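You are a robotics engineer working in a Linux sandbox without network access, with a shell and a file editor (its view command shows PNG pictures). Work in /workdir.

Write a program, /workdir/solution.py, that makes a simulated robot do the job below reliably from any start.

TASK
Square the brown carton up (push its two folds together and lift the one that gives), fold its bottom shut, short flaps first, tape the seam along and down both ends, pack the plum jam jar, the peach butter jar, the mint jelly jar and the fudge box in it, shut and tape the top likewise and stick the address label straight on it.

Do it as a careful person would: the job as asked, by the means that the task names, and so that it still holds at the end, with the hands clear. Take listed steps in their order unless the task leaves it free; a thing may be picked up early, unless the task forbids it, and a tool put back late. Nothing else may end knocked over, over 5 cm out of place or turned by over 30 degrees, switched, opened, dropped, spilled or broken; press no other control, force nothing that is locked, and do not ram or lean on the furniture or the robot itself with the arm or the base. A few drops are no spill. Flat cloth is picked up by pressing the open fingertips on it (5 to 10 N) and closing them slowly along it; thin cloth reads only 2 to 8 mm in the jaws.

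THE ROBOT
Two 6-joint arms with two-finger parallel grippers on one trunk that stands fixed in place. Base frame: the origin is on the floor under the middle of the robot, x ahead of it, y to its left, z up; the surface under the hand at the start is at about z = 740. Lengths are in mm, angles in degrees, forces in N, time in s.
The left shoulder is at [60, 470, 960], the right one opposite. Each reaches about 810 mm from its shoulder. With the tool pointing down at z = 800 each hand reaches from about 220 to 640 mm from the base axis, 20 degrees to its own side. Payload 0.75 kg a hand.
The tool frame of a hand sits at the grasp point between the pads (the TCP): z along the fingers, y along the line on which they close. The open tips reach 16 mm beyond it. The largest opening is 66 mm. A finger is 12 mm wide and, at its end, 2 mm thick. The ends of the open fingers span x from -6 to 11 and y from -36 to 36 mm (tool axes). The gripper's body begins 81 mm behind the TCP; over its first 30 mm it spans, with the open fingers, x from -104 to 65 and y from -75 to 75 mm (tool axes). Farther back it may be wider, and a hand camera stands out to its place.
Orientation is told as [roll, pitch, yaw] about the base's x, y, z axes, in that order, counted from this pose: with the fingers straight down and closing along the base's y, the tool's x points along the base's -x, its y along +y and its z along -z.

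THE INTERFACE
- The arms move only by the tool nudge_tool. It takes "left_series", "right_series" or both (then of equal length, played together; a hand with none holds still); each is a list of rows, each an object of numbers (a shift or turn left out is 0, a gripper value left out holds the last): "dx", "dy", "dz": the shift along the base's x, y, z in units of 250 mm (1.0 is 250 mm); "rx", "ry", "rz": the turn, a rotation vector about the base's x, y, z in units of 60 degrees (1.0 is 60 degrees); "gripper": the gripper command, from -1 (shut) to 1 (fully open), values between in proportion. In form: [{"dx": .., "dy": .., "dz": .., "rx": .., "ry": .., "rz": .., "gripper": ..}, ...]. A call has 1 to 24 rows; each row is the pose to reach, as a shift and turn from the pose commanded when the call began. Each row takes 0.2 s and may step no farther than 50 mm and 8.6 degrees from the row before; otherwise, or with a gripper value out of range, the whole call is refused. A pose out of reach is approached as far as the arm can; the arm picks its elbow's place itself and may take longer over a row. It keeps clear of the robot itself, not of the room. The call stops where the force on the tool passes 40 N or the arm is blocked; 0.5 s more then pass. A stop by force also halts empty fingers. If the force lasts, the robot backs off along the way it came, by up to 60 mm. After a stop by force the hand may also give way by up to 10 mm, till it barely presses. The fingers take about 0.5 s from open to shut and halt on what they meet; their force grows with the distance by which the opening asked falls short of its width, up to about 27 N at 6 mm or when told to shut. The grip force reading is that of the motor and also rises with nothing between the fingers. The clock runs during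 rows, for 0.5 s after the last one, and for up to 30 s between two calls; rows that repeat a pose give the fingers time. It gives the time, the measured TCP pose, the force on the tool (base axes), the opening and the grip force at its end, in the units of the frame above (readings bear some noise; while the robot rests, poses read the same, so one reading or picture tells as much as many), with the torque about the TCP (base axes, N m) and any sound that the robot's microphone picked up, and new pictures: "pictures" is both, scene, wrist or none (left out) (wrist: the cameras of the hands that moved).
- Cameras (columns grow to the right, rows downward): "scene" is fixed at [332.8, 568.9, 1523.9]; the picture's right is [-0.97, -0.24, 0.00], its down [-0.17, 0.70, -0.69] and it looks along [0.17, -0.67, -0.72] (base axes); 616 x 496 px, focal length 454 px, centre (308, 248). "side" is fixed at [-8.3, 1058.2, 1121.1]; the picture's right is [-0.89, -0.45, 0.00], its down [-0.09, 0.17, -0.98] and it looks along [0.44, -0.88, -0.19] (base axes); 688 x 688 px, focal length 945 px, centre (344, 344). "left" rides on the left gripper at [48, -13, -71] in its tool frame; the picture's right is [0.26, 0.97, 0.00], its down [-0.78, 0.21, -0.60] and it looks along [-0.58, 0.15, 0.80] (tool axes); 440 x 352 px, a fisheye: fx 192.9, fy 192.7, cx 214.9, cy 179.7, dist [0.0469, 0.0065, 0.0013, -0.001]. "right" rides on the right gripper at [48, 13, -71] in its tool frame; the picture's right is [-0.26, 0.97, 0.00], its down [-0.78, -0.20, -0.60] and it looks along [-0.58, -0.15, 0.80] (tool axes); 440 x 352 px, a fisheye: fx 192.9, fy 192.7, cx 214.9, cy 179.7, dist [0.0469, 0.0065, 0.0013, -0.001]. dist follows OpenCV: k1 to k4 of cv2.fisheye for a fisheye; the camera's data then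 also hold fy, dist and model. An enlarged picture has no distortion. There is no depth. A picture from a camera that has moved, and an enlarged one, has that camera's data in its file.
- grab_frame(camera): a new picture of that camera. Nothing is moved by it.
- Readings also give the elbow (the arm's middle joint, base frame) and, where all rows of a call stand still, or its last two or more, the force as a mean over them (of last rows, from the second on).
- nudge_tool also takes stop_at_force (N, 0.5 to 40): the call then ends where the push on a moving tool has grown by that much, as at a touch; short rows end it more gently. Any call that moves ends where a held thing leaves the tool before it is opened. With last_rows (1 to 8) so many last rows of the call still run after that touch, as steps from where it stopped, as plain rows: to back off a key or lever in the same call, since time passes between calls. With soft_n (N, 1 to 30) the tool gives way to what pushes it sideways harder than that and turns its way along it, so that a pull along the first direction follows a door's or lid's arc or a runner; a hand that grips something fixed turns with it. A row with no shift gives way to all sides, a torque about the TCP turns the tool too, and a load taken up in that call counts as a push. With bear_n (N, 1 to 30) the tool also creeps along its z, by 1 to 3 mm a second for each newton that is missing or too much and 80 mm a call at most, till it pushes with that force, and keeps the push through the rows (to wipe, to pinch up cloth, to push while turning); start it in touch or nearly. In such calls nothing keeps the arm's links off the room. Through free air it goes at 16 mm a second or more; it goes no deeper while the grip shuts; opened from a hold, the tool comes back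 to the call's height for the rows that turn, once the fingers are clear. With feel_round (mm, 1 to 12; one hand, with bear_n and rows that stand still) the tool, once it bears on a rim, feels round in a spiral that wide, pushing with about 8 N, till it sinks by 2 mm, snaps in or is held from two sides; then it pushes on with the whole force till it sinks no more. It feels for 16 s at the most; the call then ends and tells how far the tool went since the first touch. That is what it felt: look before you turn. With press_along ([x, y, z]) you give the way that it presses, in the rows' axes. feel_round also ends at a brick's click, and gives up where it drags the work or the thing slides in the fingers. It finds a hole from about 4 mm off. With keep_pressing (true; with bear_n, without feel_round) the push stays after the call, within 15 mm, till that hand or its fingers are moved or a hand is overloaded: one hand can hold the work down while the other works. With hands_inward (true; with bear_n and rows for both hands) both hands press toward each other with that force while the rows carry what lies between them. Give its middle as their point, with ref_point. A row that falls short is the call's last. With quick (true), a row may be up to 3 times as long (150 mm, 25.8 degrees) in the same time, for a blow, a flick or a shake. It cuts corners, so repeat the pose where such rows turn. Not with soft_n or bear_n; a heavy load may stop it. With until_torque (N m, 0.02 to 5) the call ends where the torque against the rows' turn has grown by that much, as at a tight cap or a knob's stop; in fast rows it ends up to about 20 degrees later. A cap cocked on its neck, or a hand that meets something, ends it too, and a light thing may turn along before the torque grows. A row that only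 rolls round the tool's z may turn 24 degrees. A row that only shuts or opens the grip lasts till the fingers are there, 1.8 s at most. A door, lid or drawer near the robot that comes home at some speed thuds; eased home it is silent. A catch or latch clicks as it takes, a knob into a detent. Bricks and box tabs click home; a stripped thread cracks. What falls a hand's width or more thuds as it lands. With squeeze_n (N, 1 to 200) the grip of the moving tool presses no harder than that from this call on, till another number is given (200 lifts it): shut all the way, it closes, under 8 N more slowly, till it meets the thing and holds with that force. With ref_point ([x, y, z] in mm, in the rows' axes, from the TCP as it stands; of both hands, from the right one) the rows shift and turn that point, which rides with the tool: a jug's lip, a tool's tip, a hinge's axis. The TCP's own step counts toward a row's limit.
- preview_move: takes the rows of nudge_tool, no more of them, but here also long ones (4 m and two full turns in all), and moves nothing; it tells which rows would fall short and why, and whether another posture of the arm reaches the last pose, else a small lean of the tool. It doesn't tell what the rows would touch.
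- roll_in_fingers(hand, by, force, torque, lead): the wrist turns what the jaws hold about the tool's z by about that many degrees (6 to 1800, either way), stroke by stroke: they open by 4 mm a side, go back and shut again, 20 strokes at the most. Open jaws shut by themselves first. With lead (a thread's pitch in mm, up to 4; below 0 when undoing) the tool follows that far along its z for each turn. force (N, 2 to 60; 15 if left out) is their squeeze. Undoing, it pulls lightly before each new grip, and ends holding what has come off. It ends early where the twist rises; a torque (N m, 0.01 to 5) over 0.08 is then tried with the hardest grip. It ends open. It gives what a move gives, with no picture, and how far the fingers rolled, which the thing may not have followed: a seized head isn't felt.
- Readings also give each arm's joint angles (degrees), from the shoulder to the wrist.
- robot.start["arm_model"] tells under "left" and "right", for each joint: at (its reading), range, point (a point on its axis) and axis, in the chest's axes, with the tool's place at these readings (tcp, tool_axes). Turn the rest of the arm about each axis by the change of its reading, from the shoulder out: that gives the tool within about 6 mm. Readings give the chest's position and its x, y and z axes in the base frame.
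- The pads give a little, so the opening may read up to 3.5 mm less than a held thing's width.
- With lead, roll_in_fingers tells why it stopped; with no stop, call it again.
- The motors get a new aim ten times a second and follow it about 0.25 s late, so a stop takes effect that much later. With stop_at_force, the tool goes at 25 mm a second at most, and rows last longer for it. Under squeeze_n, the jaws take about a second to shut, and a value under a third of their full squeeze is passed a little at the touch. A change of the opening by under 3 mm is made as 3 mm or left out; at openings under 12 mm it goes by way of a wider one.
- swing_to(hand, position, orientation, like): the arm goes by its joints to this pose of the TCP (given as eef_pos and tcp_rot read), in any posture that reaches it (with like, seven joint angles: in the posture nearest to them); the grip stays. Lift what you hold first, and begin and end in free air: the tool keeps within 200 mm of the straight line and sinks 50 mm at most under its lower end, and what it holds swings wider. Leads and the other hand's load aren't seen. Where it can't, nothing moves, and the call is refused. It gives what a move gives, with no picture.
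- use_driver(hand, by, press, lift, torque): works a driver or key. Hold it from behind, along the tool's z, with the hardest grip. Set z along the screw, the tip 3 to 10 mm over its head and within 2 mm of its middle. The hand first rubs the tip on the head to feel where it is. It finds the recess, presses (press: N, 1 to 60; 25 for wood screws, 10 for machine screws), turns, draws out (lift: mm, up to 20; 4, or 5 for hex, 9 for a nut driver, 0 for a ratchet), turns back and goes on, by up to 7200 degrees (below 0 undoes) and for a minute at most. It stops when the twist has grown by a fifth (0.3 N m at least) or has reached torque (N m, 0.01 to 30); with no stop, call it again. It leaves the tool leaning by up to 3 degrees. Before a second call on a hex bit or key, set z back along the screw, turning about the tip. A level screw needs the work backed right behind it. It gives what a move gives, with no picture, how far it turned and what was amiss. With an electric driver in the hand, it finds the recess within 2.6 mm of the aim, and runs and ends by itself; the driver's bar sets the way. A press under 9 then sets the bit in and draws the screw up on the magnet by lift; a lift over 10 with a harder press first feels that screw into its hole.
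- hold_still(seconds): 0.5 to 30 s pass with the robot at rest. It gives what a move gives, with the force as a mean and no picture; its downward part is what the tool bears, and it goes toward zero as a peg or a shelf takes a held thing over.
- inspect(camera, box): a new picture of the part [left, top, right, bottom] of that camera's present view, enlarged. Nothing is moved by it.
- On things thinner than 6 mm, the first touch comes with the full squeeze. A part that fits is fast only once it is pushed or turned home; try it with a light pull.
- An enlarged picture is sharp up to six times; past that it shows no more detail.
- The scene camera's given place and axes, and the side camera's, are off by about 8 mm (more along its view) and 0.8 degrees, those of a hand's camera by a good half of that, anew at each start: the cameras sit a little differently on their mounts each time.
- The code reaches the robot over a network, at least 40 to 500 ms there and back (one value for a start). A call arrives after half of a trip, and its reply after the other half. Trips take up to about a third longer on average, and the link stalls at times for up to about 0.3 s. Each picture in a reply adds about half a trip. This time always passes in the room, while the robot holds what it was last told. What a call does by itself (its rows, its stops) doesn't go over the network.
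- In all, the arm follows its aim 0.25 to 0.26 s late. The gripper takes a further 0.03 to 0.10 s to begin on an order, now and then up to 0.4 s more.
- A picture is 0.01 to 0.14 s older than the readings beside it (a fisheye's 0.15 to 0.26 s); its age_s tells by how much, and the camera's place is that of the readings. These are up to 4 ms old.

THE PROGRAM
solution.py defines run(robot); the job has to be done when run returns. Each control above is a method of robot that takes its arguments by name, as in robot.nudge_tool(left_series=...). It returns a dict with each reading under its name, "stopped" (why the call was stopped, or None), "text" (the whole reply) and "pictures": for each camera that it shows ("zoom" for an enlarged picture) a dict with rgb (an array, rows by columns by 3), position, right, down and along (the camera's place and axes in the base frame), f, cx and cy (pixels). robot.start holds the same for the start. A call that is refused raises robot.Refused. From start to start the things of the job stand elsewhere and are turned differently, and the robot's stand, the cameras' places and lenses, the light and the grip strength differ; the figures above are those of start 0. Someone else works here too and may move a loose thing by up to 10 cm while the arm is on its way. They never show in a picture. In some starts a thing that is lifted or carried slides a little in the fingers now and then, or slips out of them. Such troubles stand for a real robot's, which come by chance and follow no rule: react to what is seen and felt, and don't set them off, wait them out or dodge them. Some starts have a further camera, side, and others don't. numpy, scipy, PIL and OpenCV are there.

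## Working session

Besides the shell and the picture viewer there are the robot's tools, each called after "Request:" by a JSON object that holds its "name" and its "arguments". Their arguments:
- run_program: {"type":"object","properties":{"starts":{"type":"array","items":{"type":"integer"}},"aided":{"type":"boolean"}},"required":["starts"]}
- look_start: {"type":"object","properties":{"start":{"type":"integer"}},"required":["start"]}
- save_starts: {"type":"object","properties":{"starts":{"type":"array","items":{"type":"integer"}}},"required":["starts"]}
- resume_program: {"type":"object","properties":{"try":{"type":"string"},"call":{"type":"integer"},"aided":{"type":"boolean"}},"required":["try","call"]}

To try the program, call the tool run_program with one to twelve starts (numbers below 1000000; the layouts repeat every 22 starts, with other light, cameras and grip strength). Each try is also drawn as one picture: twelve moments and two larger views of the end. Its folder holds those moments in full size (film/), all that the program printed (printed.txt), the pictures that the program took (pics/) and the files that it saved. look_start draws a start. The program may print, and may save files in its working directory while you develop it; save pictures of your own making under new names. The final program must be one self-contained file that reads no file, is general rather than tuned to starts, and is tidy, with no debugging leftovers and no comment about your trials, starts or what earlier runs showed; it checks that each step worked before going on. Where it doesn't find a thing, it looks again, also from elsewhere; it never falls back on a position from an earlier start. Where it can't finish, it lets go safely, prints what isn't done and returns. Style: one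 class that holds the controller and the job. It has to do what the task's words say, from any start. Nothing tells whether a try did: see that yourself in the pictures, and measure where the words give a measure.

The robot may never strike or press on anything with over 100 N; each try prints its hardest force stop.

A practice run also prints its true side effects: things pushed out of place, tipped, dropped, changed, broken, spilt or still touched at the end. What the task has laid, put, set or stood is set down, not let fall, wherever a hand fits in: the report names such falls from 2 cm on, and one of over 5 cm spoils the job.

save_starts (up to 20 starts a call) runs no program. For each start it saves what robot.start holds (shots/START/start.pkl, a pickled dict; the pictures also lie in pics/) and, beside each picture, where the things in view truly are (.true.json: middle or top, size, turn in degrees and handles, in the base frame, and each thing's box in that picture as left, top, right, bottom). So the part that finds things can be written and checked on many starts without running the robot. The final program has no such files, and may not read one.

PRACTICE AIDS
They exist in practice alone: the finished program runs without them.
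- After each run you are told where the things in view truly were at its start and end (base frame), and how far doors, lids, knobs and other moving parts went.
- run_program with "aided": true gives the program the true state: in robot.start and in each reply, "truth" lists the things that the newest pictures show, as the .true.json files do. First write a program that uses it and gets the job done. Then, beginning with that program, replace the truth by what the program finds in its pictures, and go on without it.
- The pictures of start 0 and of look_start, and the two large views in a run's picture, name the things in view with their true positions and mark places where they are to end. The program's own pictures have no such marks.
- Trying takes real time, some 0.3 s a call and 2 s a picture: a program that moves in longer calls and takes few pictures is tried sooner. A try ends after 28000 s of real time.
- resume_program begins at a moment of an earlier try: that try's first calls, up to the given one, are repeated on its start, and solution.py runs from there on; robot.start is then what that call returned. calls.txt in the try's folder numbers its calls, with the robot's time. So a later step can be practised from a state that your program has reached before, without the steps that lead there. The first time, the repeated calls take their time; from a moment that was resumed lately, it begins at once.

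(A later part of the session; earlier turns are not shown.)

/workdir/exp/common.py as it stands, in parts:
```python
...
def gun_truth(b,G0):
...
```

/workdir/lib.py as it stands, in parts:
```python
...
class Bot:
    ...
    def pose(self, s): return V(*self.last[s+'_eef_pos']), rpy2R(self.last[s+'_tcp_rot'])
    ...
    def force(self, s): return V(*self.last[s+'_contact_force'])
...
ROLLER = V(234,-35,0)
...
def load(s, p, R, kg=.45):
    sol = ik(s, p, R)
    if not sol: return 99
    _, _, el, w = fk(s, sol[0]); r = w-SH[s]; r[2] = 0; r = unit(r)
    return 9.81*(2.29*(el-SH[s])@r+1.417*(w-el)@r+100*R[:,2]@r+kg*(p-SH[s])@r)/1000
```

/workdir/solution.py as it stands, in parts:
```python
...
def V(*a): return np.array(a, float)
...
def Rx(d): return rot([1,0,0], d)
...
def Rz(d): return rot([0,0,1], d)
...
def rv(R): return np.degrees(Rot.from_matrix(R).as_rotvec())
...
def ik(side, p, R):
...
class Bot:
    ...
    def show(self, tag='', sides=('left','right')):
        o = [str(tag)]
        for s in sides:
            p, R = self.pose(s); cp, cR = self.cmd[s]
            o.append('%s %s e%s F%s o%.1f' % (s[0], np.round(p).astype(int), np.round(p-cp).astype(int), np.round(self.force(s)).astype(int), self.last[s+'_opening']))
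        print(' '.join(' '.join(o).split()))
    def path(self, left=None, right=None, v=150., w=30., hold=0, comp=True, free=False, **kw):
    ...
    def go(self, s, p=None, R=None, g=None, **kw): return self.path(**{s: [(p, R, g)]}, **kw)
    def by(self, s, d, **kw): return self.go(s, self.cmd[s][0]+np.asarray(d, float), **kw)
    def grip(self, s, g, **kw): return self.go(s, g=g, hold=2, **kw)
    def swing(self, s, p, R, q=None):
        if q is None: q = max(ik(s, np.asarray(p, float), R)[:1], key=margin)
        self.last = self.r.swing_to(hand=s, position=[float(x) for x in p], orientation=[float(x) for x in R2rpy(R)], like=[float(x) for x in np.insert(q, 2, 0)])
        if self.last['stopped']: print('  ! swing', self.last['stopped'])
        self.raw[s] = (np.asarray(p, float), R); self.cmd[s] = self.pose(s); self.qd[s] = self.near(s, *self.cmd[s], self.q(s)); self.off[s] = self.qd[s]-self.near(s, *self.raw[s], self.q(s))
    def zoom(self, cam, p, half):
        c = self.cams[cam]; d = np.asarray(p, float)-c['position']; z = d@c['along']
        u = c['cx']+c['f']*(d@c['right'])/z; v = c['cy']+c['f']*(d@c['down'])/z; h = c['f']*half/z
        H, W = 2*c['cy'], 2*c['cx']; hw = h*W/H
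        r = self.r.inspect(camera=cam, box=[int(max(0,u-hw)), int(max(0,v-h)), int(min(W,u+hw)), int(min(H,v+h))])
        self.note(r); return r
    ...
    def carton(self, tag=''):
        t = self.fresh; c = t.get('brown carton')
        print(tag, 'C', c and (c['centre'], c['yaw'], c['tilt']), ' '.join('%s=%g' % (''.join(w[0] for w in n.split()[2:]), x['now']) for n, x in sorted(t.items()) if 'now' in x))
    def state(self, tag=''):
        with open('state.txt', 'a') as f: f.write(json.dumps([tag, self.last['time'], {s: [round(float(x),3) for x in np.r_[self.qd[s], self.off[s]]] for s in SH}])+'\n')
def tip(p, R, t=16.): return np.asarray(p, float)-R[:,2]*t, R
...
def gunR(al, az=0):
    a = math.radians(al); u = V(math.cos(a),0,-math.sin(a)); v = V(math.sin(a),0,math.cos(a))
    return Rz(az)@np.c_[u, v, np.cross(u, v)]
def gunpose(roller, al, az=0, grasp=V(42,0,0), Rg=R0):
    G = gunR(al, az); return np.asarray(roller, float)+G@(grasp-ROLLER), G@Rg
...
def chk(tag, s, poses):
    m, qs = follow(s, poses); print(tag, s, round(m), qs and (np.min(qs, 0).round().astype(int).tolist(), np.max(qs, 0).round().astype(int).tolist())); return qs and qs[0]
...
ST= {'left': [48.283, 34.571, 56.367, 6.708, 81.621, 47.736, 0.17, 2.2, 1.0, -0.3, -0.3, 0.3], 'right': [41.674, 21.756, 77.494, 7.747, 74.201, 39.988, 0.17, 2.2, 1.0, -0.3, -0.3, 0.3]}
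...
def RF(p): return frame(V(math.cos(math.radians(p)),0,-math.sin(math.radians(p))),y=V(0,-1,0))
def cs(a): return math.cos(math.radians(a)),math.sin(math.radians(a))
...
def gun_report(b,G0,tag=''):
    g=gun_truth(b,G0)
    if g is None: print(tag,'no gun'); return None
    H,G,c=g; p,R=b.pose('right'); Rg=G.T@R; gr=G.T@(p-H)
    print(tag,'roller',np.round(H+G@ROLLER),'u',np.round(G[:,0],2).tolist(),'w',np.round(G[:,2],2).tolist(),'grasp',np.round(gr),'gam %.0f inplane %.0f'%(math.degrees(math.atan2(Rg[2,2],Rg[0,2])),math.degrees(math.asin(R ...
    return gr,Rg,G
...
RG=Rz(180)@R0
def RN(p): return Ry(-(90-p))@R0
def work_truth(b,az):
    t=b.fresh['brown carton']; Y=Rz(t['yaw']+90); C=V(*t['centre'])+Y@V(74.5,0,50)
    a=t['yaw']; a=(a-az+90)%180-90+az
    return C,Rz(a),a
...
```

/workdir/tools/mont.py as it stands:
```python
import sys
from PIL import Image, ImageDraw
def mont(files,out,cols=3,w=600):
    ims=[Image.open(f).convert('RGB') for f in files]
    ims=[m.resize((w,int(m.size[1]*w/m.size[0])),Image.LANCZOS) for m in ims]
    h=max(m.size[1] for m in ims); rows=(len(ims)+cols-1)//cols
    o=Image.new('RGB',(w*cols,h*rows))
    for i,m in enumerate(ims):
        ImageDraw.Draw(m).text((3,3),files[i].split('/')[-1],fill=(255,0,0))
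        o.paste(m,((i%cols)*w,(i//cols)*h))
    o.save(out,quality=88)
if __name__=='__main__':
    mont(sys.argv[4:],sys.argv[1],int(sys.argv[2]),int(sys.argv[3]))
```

View /workdir/view/a.jpg

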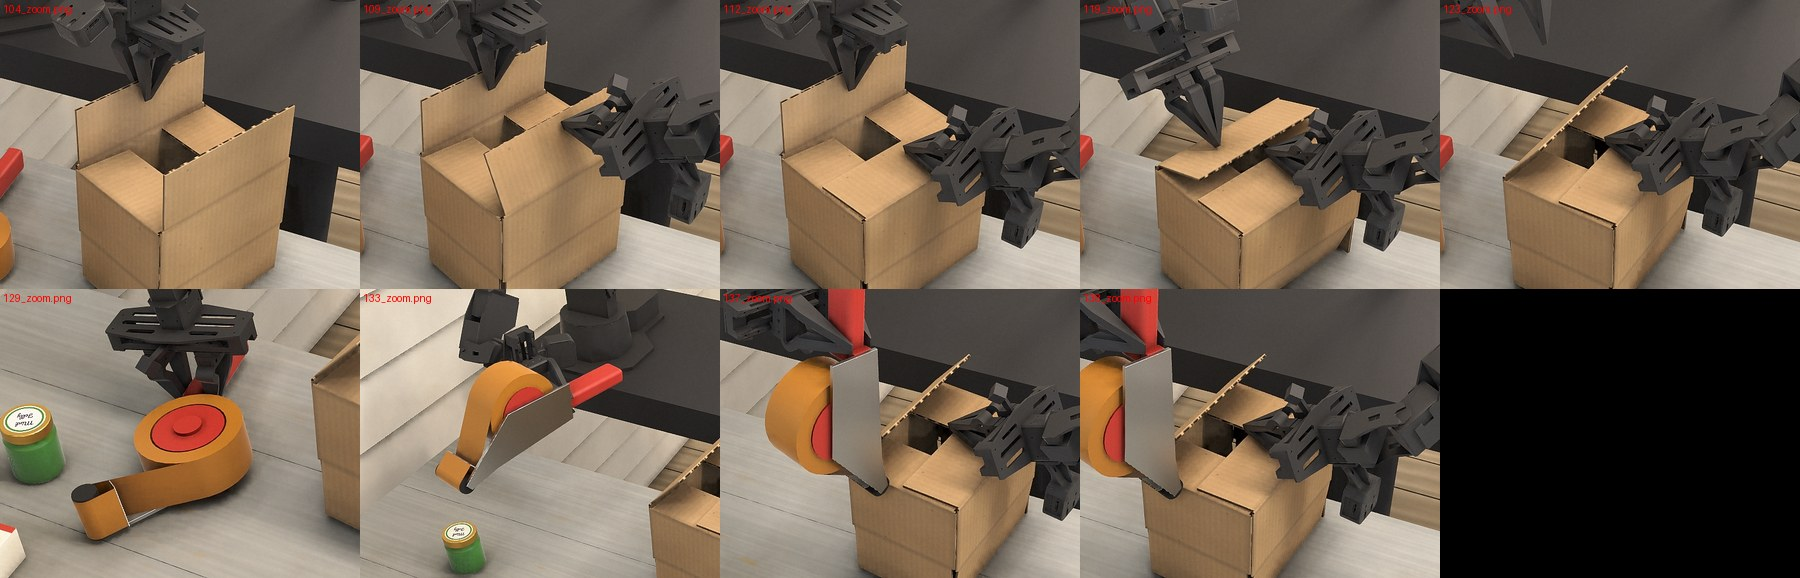

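```bash
cd /workdir
cat > exp/e20.py <<'E'
def plan(C,W):
    def pin(a,out=0,lift=0): return tip(C+W@(V(0,74.5,0)+Rx(a)@V(-72-out,lift,45)),W@Rx(a)@RN(8))
    def L(y,h,p=25): return tip(C+W@V(-20,y,h),W@Rz(-75)@RF(p))
    def Larc(a,r=58,out=0): c,n=cs(a); return L(74.5-r*n+(2+out)*c,r*c+(2+out)*n+3)
    def Rt(y,h,x=0): return tip(C+W@V(x,-y,h),W@Rz(90)@RN(50))
    def Rarc(a,r=55,out=0): c,n=cs(a); return Rt(74.5-r*n+(2+out)*c,r*c+(2+out)*n+3,-10+a*.45)
    return pin,L,Larc,Rt,Rarc
def run(robot):
    b=Bot(robot,ST)
    C=V(402,-32,911); AZ=-28
    def look(t): b.show(t); b.zoom('scene',C,170); b.carton()
    b.path(**{s:[(b.cmd[s][0]+V(-20,k*70,70),None,50*(k>0))] for s,k in K},free=True)
    C1=V(420,5,911)
    def turn(t,out=0): return plan(C+(C1-C)*t,Rz(-87+(AZ+4+87)*t))[0](0,out)
    q=chk('t','left',[turn(0,60)]+[turn(t) for t in np.linspace(0,1,7)]+[plan(C1,Rz(AZ))[0](70)])
    b.swing('right',*plan(C1,Rz(AZ))[3](170,110))
    p,R=turn(0,70); b.swing('left',p+V(0,0,30),R,q); b.go('left',*turn(0,40)); b.go('left',*turn(0),v=60); b.grip('left',0)
    b.path(left=[turn(t) for t in np.linspace(0,1,7)],v=60,w=20); look('turned')
    C,W,AZ=work_truth(b,AZ); print(C,AZ)
    pin,L,Larc,Rt,Rarc=plan(C,W); p0=b.cmd['left']; h=C+W@V(0,74.5,0)
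    def rolled(a,out=0): M=W@Rx(a)@W.T; return h+M@(p0[0]-h)-M@p0[1][:,2]*out,M@p0[1]
    b.go('right',*Rarc(0,55,20)); b.path(right=[Rarc(a) for a in (0,15,30,45,60,75,90)]+[Rt(22,-5,30)],v=50); look('right')
    b.path(left=[rolled(a) for a in (0,20,40,60,72)],v=50); look('rolled')
    b.path(left=[rolled(45)+(0,),rolled(45)+(30,),rolled(45,60)],v=50); b.by('left',(0,40,60),g=0)
    b.swing('left',*L(90,110)); b.path(left=[Larc(40,58,15)]+[Larc(a) for a in (45,60,75,88)]+[L(-17,12),L(-17,-22)],v=50); look('cross')
    b.path(right=[Rt(25,25,30),Rt(100,100,30)+(50,)]); look('hold')
    b.state('hold')
    C,W,AZ=work_truth(b,AZ); print(C,AZ)
    H=V(397,-290,769); G=Rz(6); g=H+G@V(52,0,-4)
    def roll(r,up=0,yaw=0): c,n=cs(r); return g+V(0,0,29*c+48*n-29+up),Rz(yaw)@G@Rx(r)@RG
    p,R=g,G@Rx(10)@RG; q=ik('right',p,R)[1]
    b.swing('right',p-R[:,2]*130,R,q); b.go('right',p-R[:,2]*50); b.go('right',p,v=60)
    b.grip('right',0); b.state('gun')
    b.path(right=[roll(r) for r in (10,20,30,40)],w=20)
    b.path(right=[roll(55,30),roll(75,90,-10),roll(90,200,-25)],w=20)
    S=[V(52,0,0),RG]
    def P(x,z,al): return gunpose(C+W@V(x,0,z),al,AZ,S[0],S[1])
    b.go('right',b.cmd['right'][0]+V(0,0,100)); b.go('right',*P(150,90,45),w=20); b.go('right',*P(135,40,88),w=20)
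    b.zoom('scene',C+W@V(100,0,50),160); r=gun_report(b,gunR(88,AZ),'r'); print(r[0],rv(r[1]@RG.T),C+W@V(135,0,40)); b.show(); b.carton()
    b.state('ready')
E
./mk exp/e20.py 2 22 short; python3 - <<'E'
exec(open('/workdir/solution.py').read())
C=V(402,-32,911); AZ=-28; C1=V(420,5,911)
def turn(t,out=0): return plan(C+(C1-C)*t,Rz(-87+(AZ+4+87)*t))[0](0,out)
pin,L,Larc,Rt,Rarc=plan(C1,Rz(AZ))
chk('t','left',[turn(0,60)]+[turn(t) for t in np.linspace(0,1,7)]+[pin(70),pin(45,60)])
chk('h','left',[L(90,110),Larc(40),L(-17,-22)])
chk('r','right',[Rt(170,110),Rarc(0,55,20),Rarc(90),Rt(22,-5,30)])
E
```

```text
t left 30 ([21, 14, 94, -80, -69, -95], [77, 35, 134, 61, -47, 50])
h left 30 ([23, 25, 83, 69, 57, 61], [37, 38, 89, 82, 73, 77])
r right 30 ([43, -10, 91, 18, 26, -35], [48, 25, 115, 24, 38, -27])resume /workdir/runs/022_start2 73
```

Request:
{"name": "resume_program", "arguments": {"try": "022_start2", "call": 73, "aided": true}}

```text
start 2: the program ran to its end; ended at 154 s after 30 calls; force stops 0; side effects: parcel front bottom is still touched; parcel gun is still touched; parcel back bottom is still touched; picture: runs/044_start2/film.png
truly, at the start (base frame, mm): brown carton middle [465.0, 82.0, 742.0], turned -90.0 degrees; plum jam jar middle [665.0, 209.0, 773.0], turned -21.0 degrees; brown carton inside top [423.0, 82.0, 816.0], turned -90.0 degrees; peach butter jar middle [664.0, 446.0, 773.0], turned -117.0 degrees; mint jelly jar middle [583.0, -393.0, 773.0], turned -55.0 degrees; fudge box middle [712.0, -365.0, 760.0], turned 94.0 degrees; address label middle [415.0, 380.0, 815.0], turned -90.0 degrees; brown carton left bottom flap middle [384.0, 110.0, 748.0], turned to 0.0 degrees (shut 90.0, open 0.0);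 label feeder middle [441.0, 380.0, 777.0], turned -90.0 degrees; brown carton left wall middle [465.0, 110.0, 748.0], turned to 2.0 degrees (shut 90.0, open 0.0); brown carton front bottom flap middle [380.0, 82.0, 742.0], turned to 0.0 degrees (shut 90.0, open 0.0); brown carton left top flap middle [546.0, 110.0, 748.0], turned to 0.0 degrees (shut 90.0, open 0.0); brown carton front top flap middle [550.0, 82.0, 742.0], turned to 0.0 degrees (shut 90.0, open 0.0); brown carton back bottom flap middle [380.0, -62.0, 751.0], turned to 0.0 degrees (shut 90.0, open 0.0); brown carton back wall middle [465.0, -62.0, 751.0], turned to 178.0 degrees (shut 90.0, open 0.0); brown carton right bottom flap middle [384.0, -90.0, 744.0], turned to -0.0 degrees (shut 90.0, open 0.0)
truly, at the end (base frame, mm): brown carton middle [423.0, -70.0, 861.0], turned -17.0 degrees; plum jam jar middle [665.0, 209.0, 773.0], turned -21.0 degrees; brown carton inside top [445.0, 0.0, 903.0], turned -17.0 degrees; peach butter jar middle [664.0, 446.0, 773.0], turned -117.0 degrees; mint jelly jar middle [583.0, -393.0, 773.0], turned -55.0 degrees; fudge box middle [712.0, -365.0, 760.0], turned 94.0 degrees; address label middle [415.0, 380.0, 815.0], turned -90.0 degrees; brown carton left bottom flap middle [383.0, 20.0, 903.0], turned to 93.5 degrees (shut 90.0, open 0.0); brown carton front bottom flap middle [434.0, -35.0, 909.0], turned to 90.6 degrees (shut 90.0, open 0.0); brown carton back bottom flap middle [456.0, 36.0, 910.0], turned to 89.3 degrees (shut 90.0, open 0.0); red tape gun middle [609.0, -49.0, 1068.0], turned -33.0 degrees; brown carton left wall middle [347.0, 31.0, 861.0], turned to 89.8 degrees (shut 90.0, open 0.0); brown carton back wall middle [467.0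, 72.0, 861.0], turned to 90.2 degrees (shut 90.0, open 0.0); brown carton right bottom flap middle [507.0, -19.0, 903.0], turned to 93.3 degrees (shut 90.0, open 0.0); brown carton left top flap middle [348.0, 31.0, 780.0], turned to 0.0 degrees (shut 90.0, open 0.0); brown carton right wall middle [542.0, -29.0, 861.0], turned to 89.8 degrees (shut 90.0, open 0.0)
truly, parts that move: brown carton left bottom flap turns from 90 (shut) to 0 (open) degrees: 0 at the start, 0 to 93.5 on the way, 93.5 at the end; brown carton left wall turns from 90 (shut) to 0 (open) degrees: 2 at the start, 2 to 92.5 on the way, 89.8 at the end; brown carton front bottom flap turns from 90 (shut) to 0 (open) degrees: 0 at the start, 0 to 90.6 on the way, 90.6 at the end; brown carton left top flap turns from 90 (shut) to 0 (open) degrees: 0 at the start, 0 to 0 on the way, 0 at the end; brown carton front top flap turns from 90 (shut) to 0 (open) degrees: 0 at the start, 0 to 5.5 on the way, 5.5 at the end; brown carton back bottom flap turns from 90 (shut) to 0 (open) degrees: 0 at the start, 0 to 89.3 on the way, 89.3 at the end; brown carton back wall turns from 90 (shut) to 0 (open) degrees: 178 at the start, 87.5 to 178 on the way, 90.2 at the end; brown carton right bottom flap turns from 90 (shut) to 0 (open) degrees: -0 at the start, -0 to 93.3 on the way, 93.3 at the end
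t left 30 ([21, 14, 94, -80, -69, -95], [71, 35, 132, 56, -47, 50])
turned l [371 109 958] e[1 0 0] F[-1 4 1] o2.4 r [ 336 -155 1021] e[-1 0 0] F[1 1 1] o0.0
 C ([384.0, -65.0, 862.0], -26.0, 90) bbf=0.1 btf=-0.1 bw=92.7 fbf=0.4 lbf=91.9 ltf=0 lw=87.3 rbf=93.3 rw=87.3
[416.7   2.  912. ] -26.0
right l [373 110 958] e[3 2 0] F[2 1 0] o3.1 r [427 -33 929] e[-3 7 10] F[-1 5 9] o0.0
 C ([421.0, -66.0, 862.0], -18.0, 90) bbf=0.3 bw=87.5 fbf=90.4 ftf=3.4 lbf=91.9 ltf=0 lw=92.5 rbf=93.3 rw=92.5
rolled l [359 76 932] e[9 7 4] F[ 1 10 6] o2.4 r [428 -34 928] e[-2 6 9] F[-5 -2 13] o0.0
 C ([421.0, -67.0, 861.0], -18.0, 90) bbf=68 bw=87.5 fbf=90.4 ftf=5 lbf=91.9 ltf=0 lw=92.5 rbf=93.3 rw=92.5
cross l [399 6 919] e[ 5 -4 22] F[ 2 2 14] o0.0 r [429 -35 928] e[-1 5 9] F[-4 0 10] o0.0
 C ([423.0, -69.0, 861.0], -17.0, 90) bbf=89.2 bw=90.2 fbf=90.6 ftf=4.2 lbf=93.4 ltf=0 lw=89.8 rbf=93.3 rw=89.8
hold l [399 5 919] e[ 5 -5 22] F[ 1 2 16] o0.0 r [ 396 -111 1027] e[ 1 -1 2] F[3 4 0] o49.7
 C ([423.0, -70.0, 861.0], -17.0, 90) bbf=89.2 bw=90.2 fbf=90.6 ftf=5.5 lbf=93.5 ltf=0 lw=89.8 rbf=93.3 rw=89.8
[444.8   1.2 911. ] -17.0
r roller [569. -45. 924.] u [0.08, -0.05, -1.0] w [-0.23, -0.97, 0.03] grasp [42. 15. -0.] gam -90 inplane 4 c0.1
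[41.8 15.4 -0.1] [ 3.7  0.5 -3.8] [573.9 -38.2 951. ]
l [399 4 919] e[ 5 -5 22] F[ 0 2 18] o0.0 r [ 603 -46 1120] e[ 2 1 -14] F[-7 -2 -5] o22.0
 C ([423.0, -70.0, 861.0], -17.0, 90) bbf=89.3 bw=90.2 fbf=90.6 lbf=93.5 ltf=0 lw=89.8 rbf=93.3 rw=89.8
```

```bash
cd /workdir; head -5 runs/044*/printed.txt; ./pv 44 3 400
```

```text
t left 30 ([21, 14, 94, -80, -69, -95], [71, 35, 132, 56, -47, 50])
turned l [371 109 958] e[1 0 0] F[-1 4 1] o2.4 r [ 336 -155 1021] e[-1 0 0] F[1 1 1] o0.0
 C ([384.0, -65.0, 862.0], -26.0, 90) bbf=0.1 btf=-0.1 bw=92.7 fbf=0.4 lbf=91.9 ltf=0 lw=87.3 rbf=93.3 rw=87.3
[416.7   2.  912. ] -26.0
right l [373 110 958] e[3 2 0] F[2 1 0] o3.1 r [427 -33 929] e[-3 7 10] F[-1 5 9] o0.0
```

View /workdir/view/a.jpg

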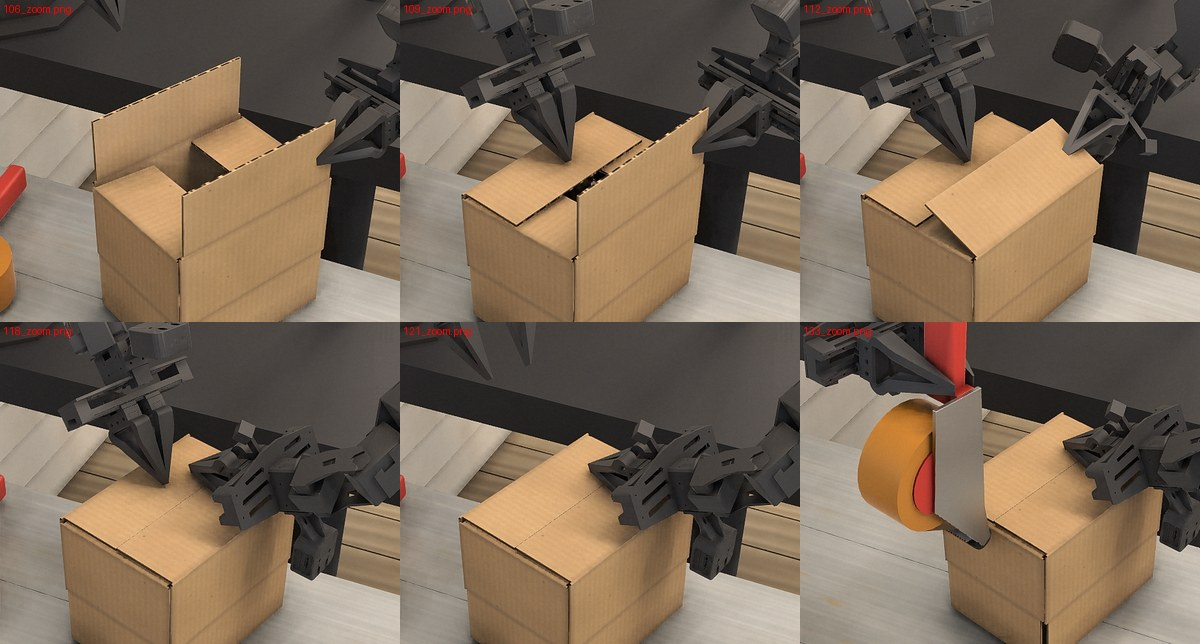

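```bash
cd /workdir
cat > exp/e21.py <<'E'
def run(robot):
    b=Bot(robot,ST)
    C=V(444.8,1.2,911); AZ=-17; W=Rz(AZ); S=[V(52,0,0),RG]; B=V(0,0,0)
    def P(x,z,al): return gunpose(C+W@(V(x,0,z)+B),al,AZ,S[0],S[1])
    def tq(): return V(*b.last['right_wrist_torque'])@W[:,1]
    def step(*L,v=25,see=None):
        b.path(right=[P(*l) for l in L],v=v,w=15); x,z,al=L[-1]; p,R=b.pose('right'); m=W.T@(p+R@RG.T@(ROLLER-S[0])-C); s=''
        if see:
            b.zoom(see,C+W@V(x,0,0),110); g=gun_truth(b,gunR(al,AZ))
            if g: s='true %s a%.0f c%s'%(np.round(W.T@(g[0]+g[1]@ROLLER-C)),math.degrees(math.asin(-g[1][2,0])),b.fresh['brown carton']['centre'][:2])
        print(x,z,al,'t%.2f'%tq(),np.round(m),'F%d,%d o%.0f'%(b.force('right')[0],b.force('right')[2],b.last['right_opening']),s)
    B[:]=0,4,24
    step((135,-42,88),v=60); x=135; t0=tq()
    while x>80 and abs(tq()-t0)<.35: x-=6; step((x,-42,88))
    x-=10; step((x,-42,88),see='scene'); step((x,-5,88),see='scene'); step((x,25,88),see='scene')
    step((x-8,25,88),(x-8,4,84),see='scene'); step((50,4,80),see='scene')
    b.state('top')
    lp=b.cmd['left']; b.path(left=[(lp[0]+V(0,0,50),None),(lp[0]+W@V(0,68,50),None),(lp[0]+W@V(0,68,0),None)],v=50)
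    B[2]=20
    step((0,4,78),(-40,0,60),v=40,see='scene'); step((-75,-8,38),(-90,-8,35),see='side'); step((-105,-8,35),see='side'); step((-128,-8,33),see='side')
    step((-128,-12,30),(-95,-12,28),see='side'); step((-95,-48,28),see='side')
    b.state('down')
    for al in (38,44,50): step((-100,-48,al),see='side')
    step((-150,-48,48),(-150,50,48),v=60); b.by('left',(0,0,70)); b.by('left',(30,100,0)); step((0,120,45),v=100)
    b.state('cut'); b.zoom('scene',C,150); b.zoom('side',C,150)
E
./mk exp/e21.py 2 44 ready
```

```text
resume /workdir/runs/044_start2 102
```

Request:
{"name": "resume_program", "arguments": {"try": "044_start2", "call": 102, "aided": true}}

```text
start 2: the program ran to its end; ended at 207 s after 41 calls; force stops 0; side effects: parcel gun is still touched; picture: runs/045_start2/film.png
truly, at the start (base frame, mm): brown carton middle [465.0, 82.0, 742.0], turned -90.0 degrees; plum jam jar middle [665.0, 209.0, 773.0], turned -21.0 degrees; brown carton inside top [423.0, 82.0, 816.0], turned -90.0 degrees; peach butter jar middle [664.0, 446.0, 773.0], turned -117.0 degrees; mint jelly jar middle [583.0, -393.0, 773.0], turned -55.0 degrees; fudge box middle [712.0, -365.0, 760.0], turned 94.0 degrees; address label middle [415.0, 380.0, 815.0], turned -90.0 degrees; brown carton left bottom flap middle [384.0, 110.0, 748.0], turned to 0.0 degrees (shut 90.0, open 0.0); label feeder middle [441.0, 380.0, 777.0], turned -90.0 degrees; brown carton left wall middle [465.0, 110.0, 748.0], turned to 2.0 degrees (shut 90.0, open 0.0); brown carton front bottom flap middle [380.0, 82.0, 742.0], turned to 0.0 degrees (shut 90.0, open 0.0); brown carton left top flap middle [546.0, 110.0, 748.0], turned to 0.0 degrees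 (shut 90.0, open 0.0); brown carton front top flap middle [550.0, 82.0, 742.0], turned to 0.0 degrees (shut 90.0, open 0.0); brown carton back bottom flap middle [380.0, -62.0, 751.0], turned to 0.0 degrees (shut 90.0, open 0.0); brown carton back wall middle [465.0, -62.0, 751.0], turned to 178.0 degrees (shut 90.0, open 0.0); brown carton right bottom flap middle [384.0, -90.0, 744.0], turned to -0.0 degrees (shut 90.0, open 0.0)
truly, at the end (base frame, mm): brown carton middle [424.0, -67.0, 861.0], turned -17.0 degrees; plum jam jar middle [665.0, 209.0, 773.0], turned -21.0 degrees; brown carton inside top [445.0, 4.0, 904.0], turned -17.0 degrees; peach butter jar middle [664.0, 446.0, 773.0], turned -117.0 degrees; mint jelly jar middle [583.0, -393.0, 773.0], turned -55.0 degrees; fudge box middle [712.0, -365.0, 760.0], turned 94.0 degrees; address label middle [415.0, 380.0, 815.0], turned -90.0 degrees; red tape gun middle [378.0, 24.0, 1176.0], turned -16.0 degrees; brown carton back bottom flap middle [457.0, 40.0, 917.0], turned to 79.1 degrees (shut 90.0, open 0.0); brown carton back wall middle [468.0, 75.0, 861.0], turned to 90.2 degrees (shut 90.0, open 0.0); brown carton left bottom flap middle [384.0, 23.0, 904.0], turned to 92.0 degrees (shut 90.0, open 0.0); brown carton left wall middle [348.0, 34.0, 861.0], turned to 89.8 degrees (shut 90.0, open 0.0); brown carton right bottom flap middle [508.0, -16.0, 904.0], turned to 93.4 degrees (shut 90.0, open 0.0); brown carton front bottom flap middle [434.0, -34.0, 920.0], turned to 72.9 degrees (shut 90.0, open 0.0); brown carton back top flap middle [468.0, 73.0, 776.0], turned to 1.8 degrees (shut 90.0, open 0.0); brown carton right wall middle [543.0, -26.0, 861.0], turned to 89.8 degrees (shut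 90.0, open 0.0)
truly, parts that move: brown carton left bottom flap turns from 90 (shut) to 0 (open) degrees: 0 at the start, 0 to 94.5 on the way, 92 at the end; brown carton left wall turns from 90 (shut) to 0 (open) degrees: 2 at the start, 2 to 92.5 on the way, 89.8 at the end; brown carton front bottom flap turns from 90 (shut) to 0 (open) degrees: 0 at the start, 0 to 90.6 on the way, 72.9 at the end; brown carton left top flap turns from 90 (shut) to 0 (open) degrees: 0 at the start, 0 to 0 on the way, 0 at the end; brown carton front top flap turns from 90 (shut) to 0 (open) degrees: 0 at the start, 0 to 5.5 on the way, 5.5 at the end; brown carton back bottom flap turns from 90 (shut) to 0 (open) degrees: 0 at the start, 0 to 90.6 on the way, 79.1 at the end; brown carton back wall turns from 90 (shut) to 0 (open) degrees: 178 at the start, 87.5 to 178 on the way, 90.2 at the end; brown carton right bottom flap turns from 90 (shut) to 0 (open) degrees: -0 at the start, -0 to 94.6 on the way, 93.4 at the end
135 -42 88 t0.07 [135.   1. -31.] F0,-1 o22 
129 -42 88 t0.09 [127.   1. -41.] F7,-4 o22 
123 -42 88 t0.06 [122.   1. -41.] F7,-5 o22 
117 -42 88 t-0.04 [119.  -0. -40.] F8,-4 o22 
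111 -42 88 t-0.29 [119.  -3. -40.] F9,-6 o22 
101 -42 88 t-0.62 [117.  -5. -40.] F11,-5 o22 true [113.  -4. -51.] a82 c[423.0, -70.0]
101 -5 88 t-0.48 [115.  -4.  -4.] F3,-7 o22 true [114.  -6. -15.] a82 c[423.0, -70.0]
101 25 88 t0.14 [101.   1.  28.] F0,-6 o22 true [99.  3. 15.] a85 c[423.0, -70.0]
  ! ['heard: rip']
93 4 84 t0.15 [92.  4. 24.] F6,0 o22 true [92.  3. 12.] a80 c[423.0, -70.0]
  ! ['heard: rip']
50 4 80 t0.07 [50.  3. 22.] F5,-1 o22 true [48.  3. 12.] a77 c[423.0, -70.0]
  ! ['heard: snap']
-40 0 60 t0.11 [-40.   2.  11.] F3,-3 o22 true [-40.   8.  12.] a56 c[423.0, -69.0]
-90 -8 35 t0.15 [-91.   2.   3.] F1,-1 o22 true [-92.  11.  14.] a31 c[423.0, -69.0]
-105 -8 35 t0.30 [-108.    2.    1.] F0,-2 o22 true [-110.   10.   10.] a33 c[423.0, -69.0]
-128 -8 33 t0.33 [-131.    1.    1.] F0,-2 o22 true [-133.   10.   11.] a31 c[423.0, -69.0]
-95 -12 28 t0.32 [-103.    3.   -3.] F-1,0 o22 true [-108.   13.    7.] a26 c[423.0, -69.0]
-95 -48 28 t-0.64 [-104.   14.  -10.] F-6,7 o22 true [-106.   16.    7.] a19 c[424.0, -66.0]
-100 -48 38 t-0.46 [-108.   13.   -8.] F-5,1 o22 true [-107.   16.    8.] a29 c[424.0, -66.0]
-100 -48 44 t-0.29 [-109.   14.   -5.] F-6,3 o22 true [-107.   16.    7.] a36 c[424.0, -66.0]
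-100 -48 50 t-0.10 [-110.   15.   -2.] F-6,3 o22 true [-106.   15.    8.] a42 c[424.0, -66.0]
-150 50 48 t0.24 [-154.    2.   57.] F0,-7 o22 
0 120 45 t0.30 [ -1.   2. 129.] F-2,-4 o22
```

```bash
cd /workdir; head -12 runs/045*/printed.txt; ./pv 45 5 360
```

```text
135 -42 88 t0.07 [135.   1. -31.] F0,-1 o22 
129 -42 88 t0.09 [127.   1. -41.] F7,-4 o22 
123 -42 88 t0.06 [122.   1. -41.] F7,-5 o22 
117 -42 88 t-0.04 [119.  -0. -40.] F8,-4 o22 
111 -42 88 t-0.29 [119.  -3. -40.] F9,-6 o22 
101 -42 88 t-0.62 [117.  -5. -40.] F11,-5 o22 true [113.  -4. -51.] a82 c[423.0, -70.0]
101 -5 88 t-0.48 [115.  -4.  -4.] F3,-7 o22 true [114.  -6. -15.] a82 c[423.0, -70.0]
101 25 88 t0.14 [101.   1.  28.] F0,-6 o22 true [99.  3. 15.] a85 c[423.0, -70.0]
  ! ['heard: rip']
93 4 84 t0.15 [92.  4. 24.] F6,0 o22 true [92.  3. 12.] a80 c[423.0, -70.0]
  ! ['heard: rip']
50 4 80 t0.07 [50.  3. 22.] F5,-1 o22 true [48.  3. 12.] a77 c[423.0, -70.0]
```

View /workdir/view/a.jpg

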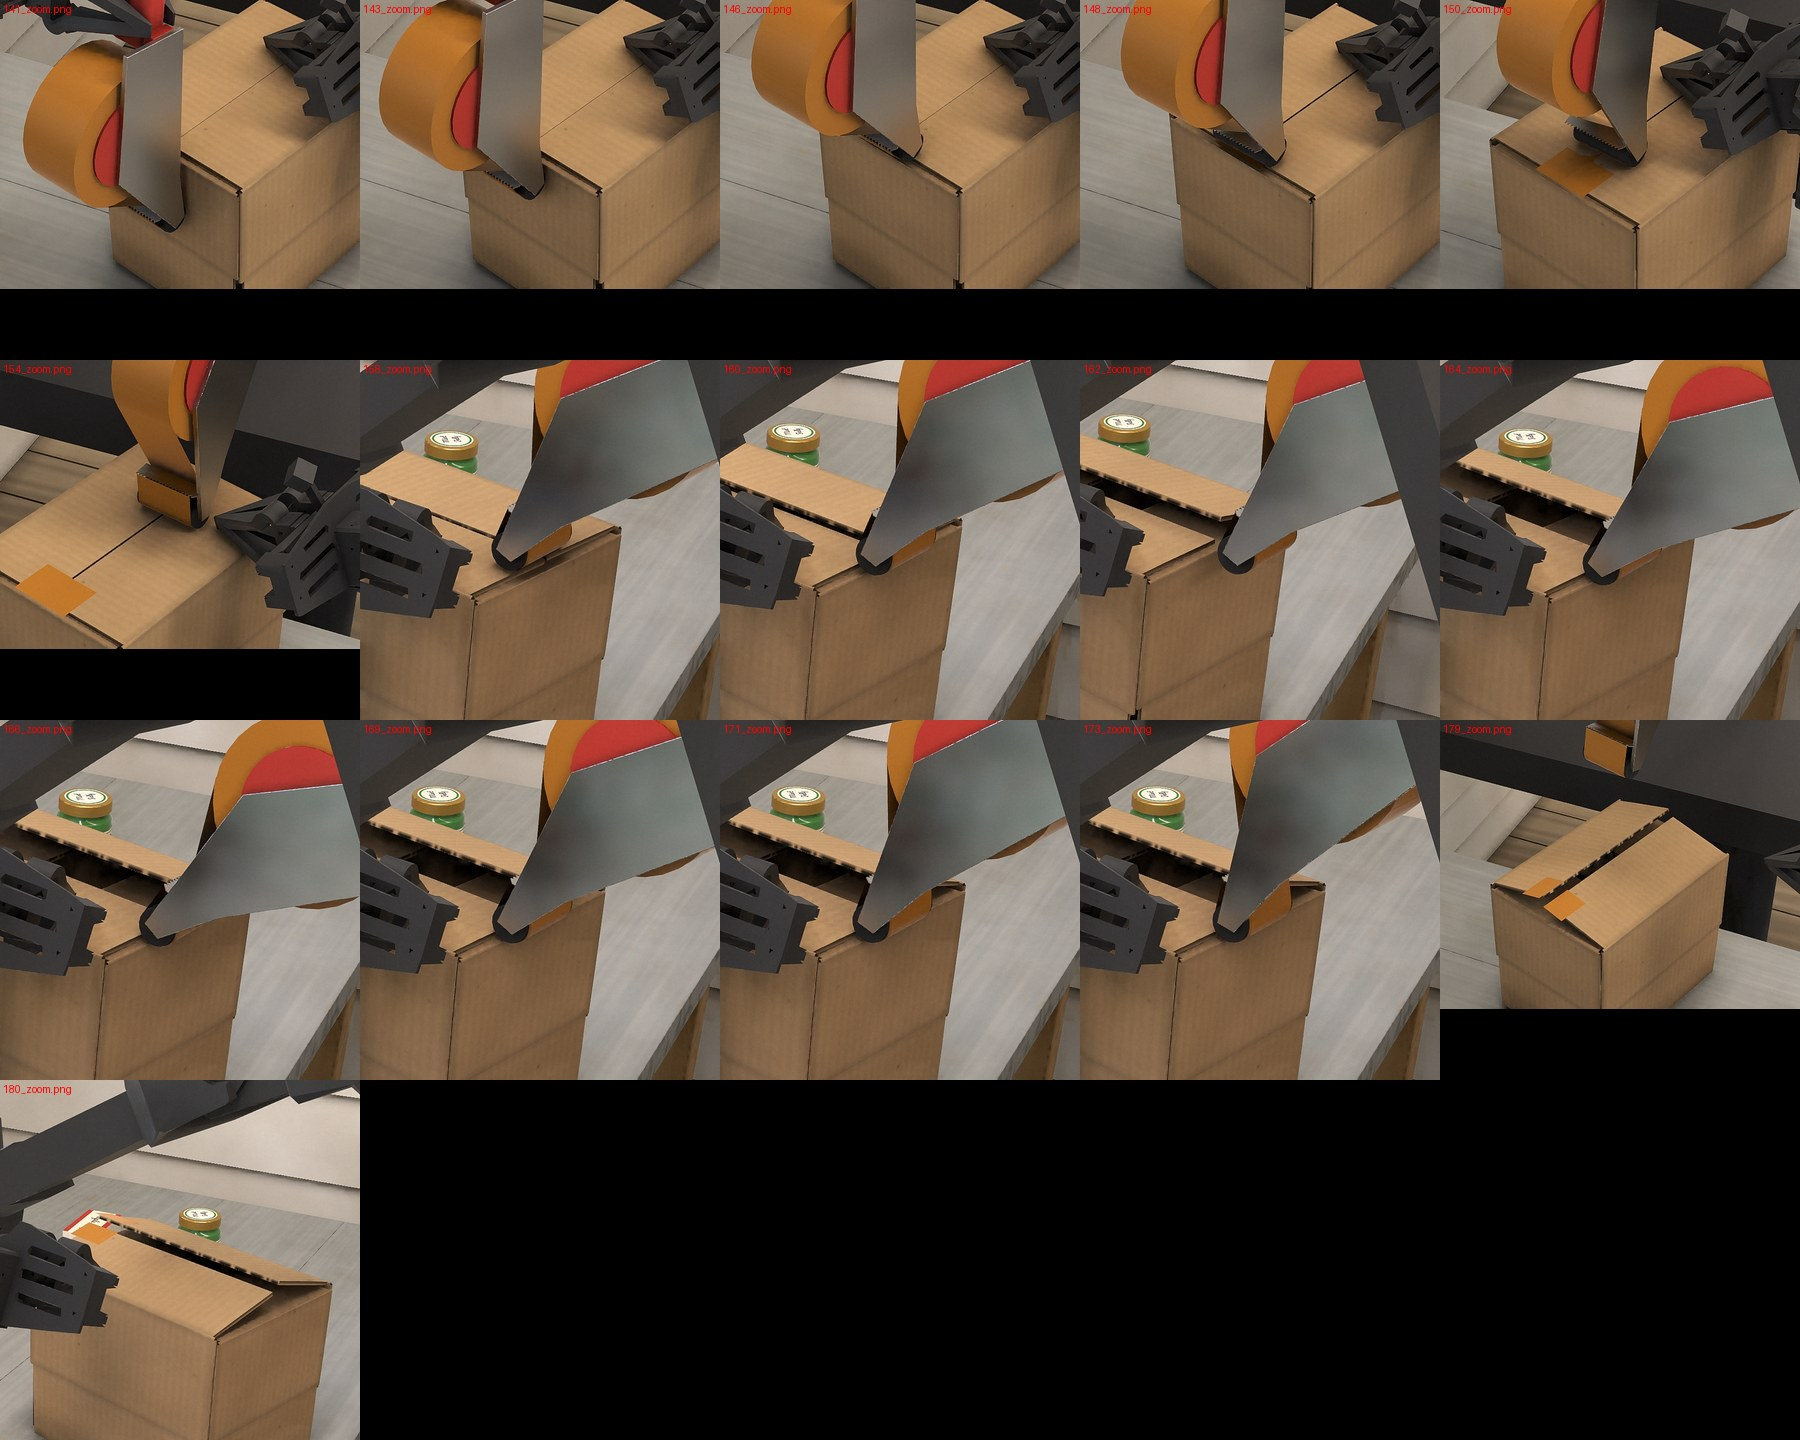

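```bash
cd /workdir
ls shots/0/pics; python3 - <<'E'
import json,pickle
t=json.load(open('/workdir/shots/0/pics/000_left.true.json')); print(str(t)[:1500])
print(open('/workdir/shots/0/pics/000_left.json').read())
s=pickle.load(open('/workdir/shots/0/start.pkl','rb')); print(s.keys()); print(s['arm_model']['right'])
E
```

```text
000_left.json
000_left.png
000_left.true.json
000_right.json
000_right.png
000_right.true.json
000_scene.json
000_scene.png
000_scene.true.json
000_side.json
000_side.png
000_side.true.json
{'time_s': 0.0, 'things': [{'name': 'brown carton', 'centre': [447.0, 60.0, 742.0], 'size': [200.0, 96.0, 4.0], 'yaw': -79.0, 'tilt': 0, 'foot_top_z': [740.0, 743.0]}, {'name': 'plum jam jar', 'centre': [674.0, 227.0, 773.0], 'size': [52.0, 52.0, 66.0], 'yaw': -86.0, 'tilt': 0, 'foot_top_z': [740.0, 806.0], 'box': [210, 223, 230, 253]}, {'name': 'brown carton inside', 'top': [406.0, 53.0, 816.0], 'size': [188.0, 133.0], 'yaw': -79.0}, {'name': 'peach butter jar', 'centre': [618.0, 63.0, 773.0], 'size': [52.0, 52.0, 66.0], 'yaw': -141.0, 'tilt': 0, 'foot_top_z': [740.0, 806.0], 'box': [146, 191, 175, 226]}, {'name': 'mint jelly jar', 'centre': [595.0, -428.0, 773.0], 'size': [52.0, 52.0, 66.0], 'yaw': 21.0, 'tilt': 0, 'foot_top_z': [740.0, 806.0]}, {'name': 'fudge box', 'centre': [455.0, -438.0, 760.0], 'size': [80.0, 45.0, 40.0], 'yaw': -142.0, 'tilt': 0, 'foot_top_z': [740.0, 780.0], 'box': [-16, 75, 21, 127]}, {'name': 'address label', 'centre': [457.0, 285.0, 815.0], 'size': [76.0, 114.0, 0.0], 'yaw': -54.0, 'tilt': 0, 'foot_top_z': [814.0, 816.0], 'box': [259, 159, 304, 215]}, {'name': 'brown carton left bottom flap', 'centre': [362.0, 72.0, 748.0], 'handles': [[338.0, 44.0, 749.0]], 'moves': 'turns', 'axis': [0.19, -0.98, 0.03], 'pivot': [398.0, 79.0, 748.0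], 'now': 0.0, 'shut_open': [90.0, 0.0], 'box': [150, 73, 233, 124]}, {'name': 'brown carton front bottom flap', 'centre': [363.0, 44.0, 742.0], 'handles': [[329.0, 71.0, 742.0]], 'moves': 'turns', 'axis': [-0.19, 0.98
{"position": [288.1, 101.0, 1093.2], "right": [-0.2527, 0.9674, 0.0134], "down": [0.7818, 0.196, 0.5919], "along": [0.57, 0.1601, -0.8059], "f": 192.9, "cx": 214.9, "cy": 179.7, "fy": 192.7, "dist": [0.0469, 0.0065, 0.0013, -0.001], "model": "fisheye", "age_s": 0.182}
dict_keys(['stopped', 'text', 'time', 'left_eef_pos', 'left_tcp_rot', 'left_contact_force', 'left_wrist_torque', 'left_opening', 'left_gripper_force', 'left_joint angles', 'left_elbow', 'right_eef_pos', 'right_tcp_rot', 'right_contact_force', 'right_wrist_torque', 'right_opening', 'right_gripper_force', 'right_joint angles', 'right_elbow', 'chest position', 'chest axes', 'pictures', 'arm_model'])
{'at': [51.65, 15.37, 0.0, 74.22, -0.09, 91.1, 51.56], 'range': [[-175.0, 175.0], [-104.0, 70.0], [0.0, 0.0], [2.0, 178.0], [-175.0, 175.0], [-105.0, 126.0], [-175.0, 175.0]], 'point': [[60.0, -470.0, -48.1], [60.0, -470.0, 0.0], [60.0, -470.0, 0.0], [145.0, -362.6, 273.5], [269.1, -205.8, 274.9], [331.1, -127.3, 275.6], [330.4, -128.4, 170.9]], 'axis': [[0.0, 0.0, 1.0], [-0.7842, 0.6205, 0.0], [0.0, 0.0, 0.0], [-0.7842, 0.6205, 0.0], [0.6204, 0.7842, 0.0072], [-0.7842, 0.6205, -0.0016], [-0.0062, -0.0104, -0.9999]], 'slides': [False, False, False, False, False, False, False], 'tcp': [329.9, -129.4, 75.9], 'tool_axes': [[-1.0, -0.0007, 0.0054], [-0.0008, 0.9999, -0.0104], [-0.0054, -0.0104, -0.9999]]}
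```

```bash
cd /workdir; python3 tools/mont.py view/a.jpg 4 440 shots/{0,2,5,14}/pics/000_{left,right}.png; cat tools/rect.py
```

```text
import json,cv2,numpy as np
def load(f):
    c={k:(np.array(v) if isinstance(v,list) else v) for k,v in json.load(open(f[:-4]+'.json')).items()}
    c['rgb']=cv2.imread(f)[:,:,::-1].copy(); return c
def proj(c,P):
    d=np.asarray(P,float)-c['position']; x,y,z=d@c['right'],d@c['down'],d@c['along']
    if c.get('model')=='fisheye':
        r=np.hypot(x,y)+1e-9; t=np.arctan2(r,z); k=c['dist']; td=t*(1+k[0]*t**2+k[1]*t**4+k[2]*t**6+k[3]*t**8)
        return np.stack([c['cx']+c['f']*td*x/r,c['cy']+c['fy']*td*y/r],-1)
    return np.stack([c['cx']+c['f']*x/z,c['cy']+c['f']*y/z],-1)
def ortho(c,o,u,v,ur,vr,s=3,grid=10):
    """picture of the plane o+a*u+b*v; a to the right, b up"""
    a=np.arange(ur[0],ur[1],1/s); b=np.arange(vr[1],vr[0],-1/s); A,B=np.meshgrid(a,b)
    px=proj(c,np.array(o)+A[...,None]*np.array(u)+B[...,None]*np.array(v)).astype(np.float32)-.5
    im=cv2.remap(c['rgb'],px[...,0],px[...,1],cv2.INTER_CUBIC)
    if grid:
        g=im.copy()
        for x in range(int(np.ceil(ur[0]/grid))*grid,ur[1],grid):
            cv2.line(g,(int((x-ur[0])*s),0),(int((x-ur[0])*s),im.shape[0]),(0,0,255) if x%50==0 else (0,255,255),1)
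            if x%50==0: cv2.putText(im,str(x),(int((x-ur[0])*s)+2,12),0,.45,(0,0,255),1)
        for y in range(int(np.ceil(vr[0]/grid))*grid,vr[1],grid):
            cv2.line(g,(0,int((vr[1]-y)*s)),(im.shape[1],int((vr[1]-y)*s)),(0,0,255) if y%50==0 else (0,255,255),1)
            if y%50==0: cv2.putText(im,str(y),(2,int((vr[1]-y)*s)-2),0,.45,(0,0,255),1)
        im=cv2.addWeighted(im,.75,g,.25,0)
    return im
def save(im,f='/workdir/view/a.jpg'): cv2.imwrite(f,np.ascontiguousarray(im[:,:,::-1]),[1,90])
```

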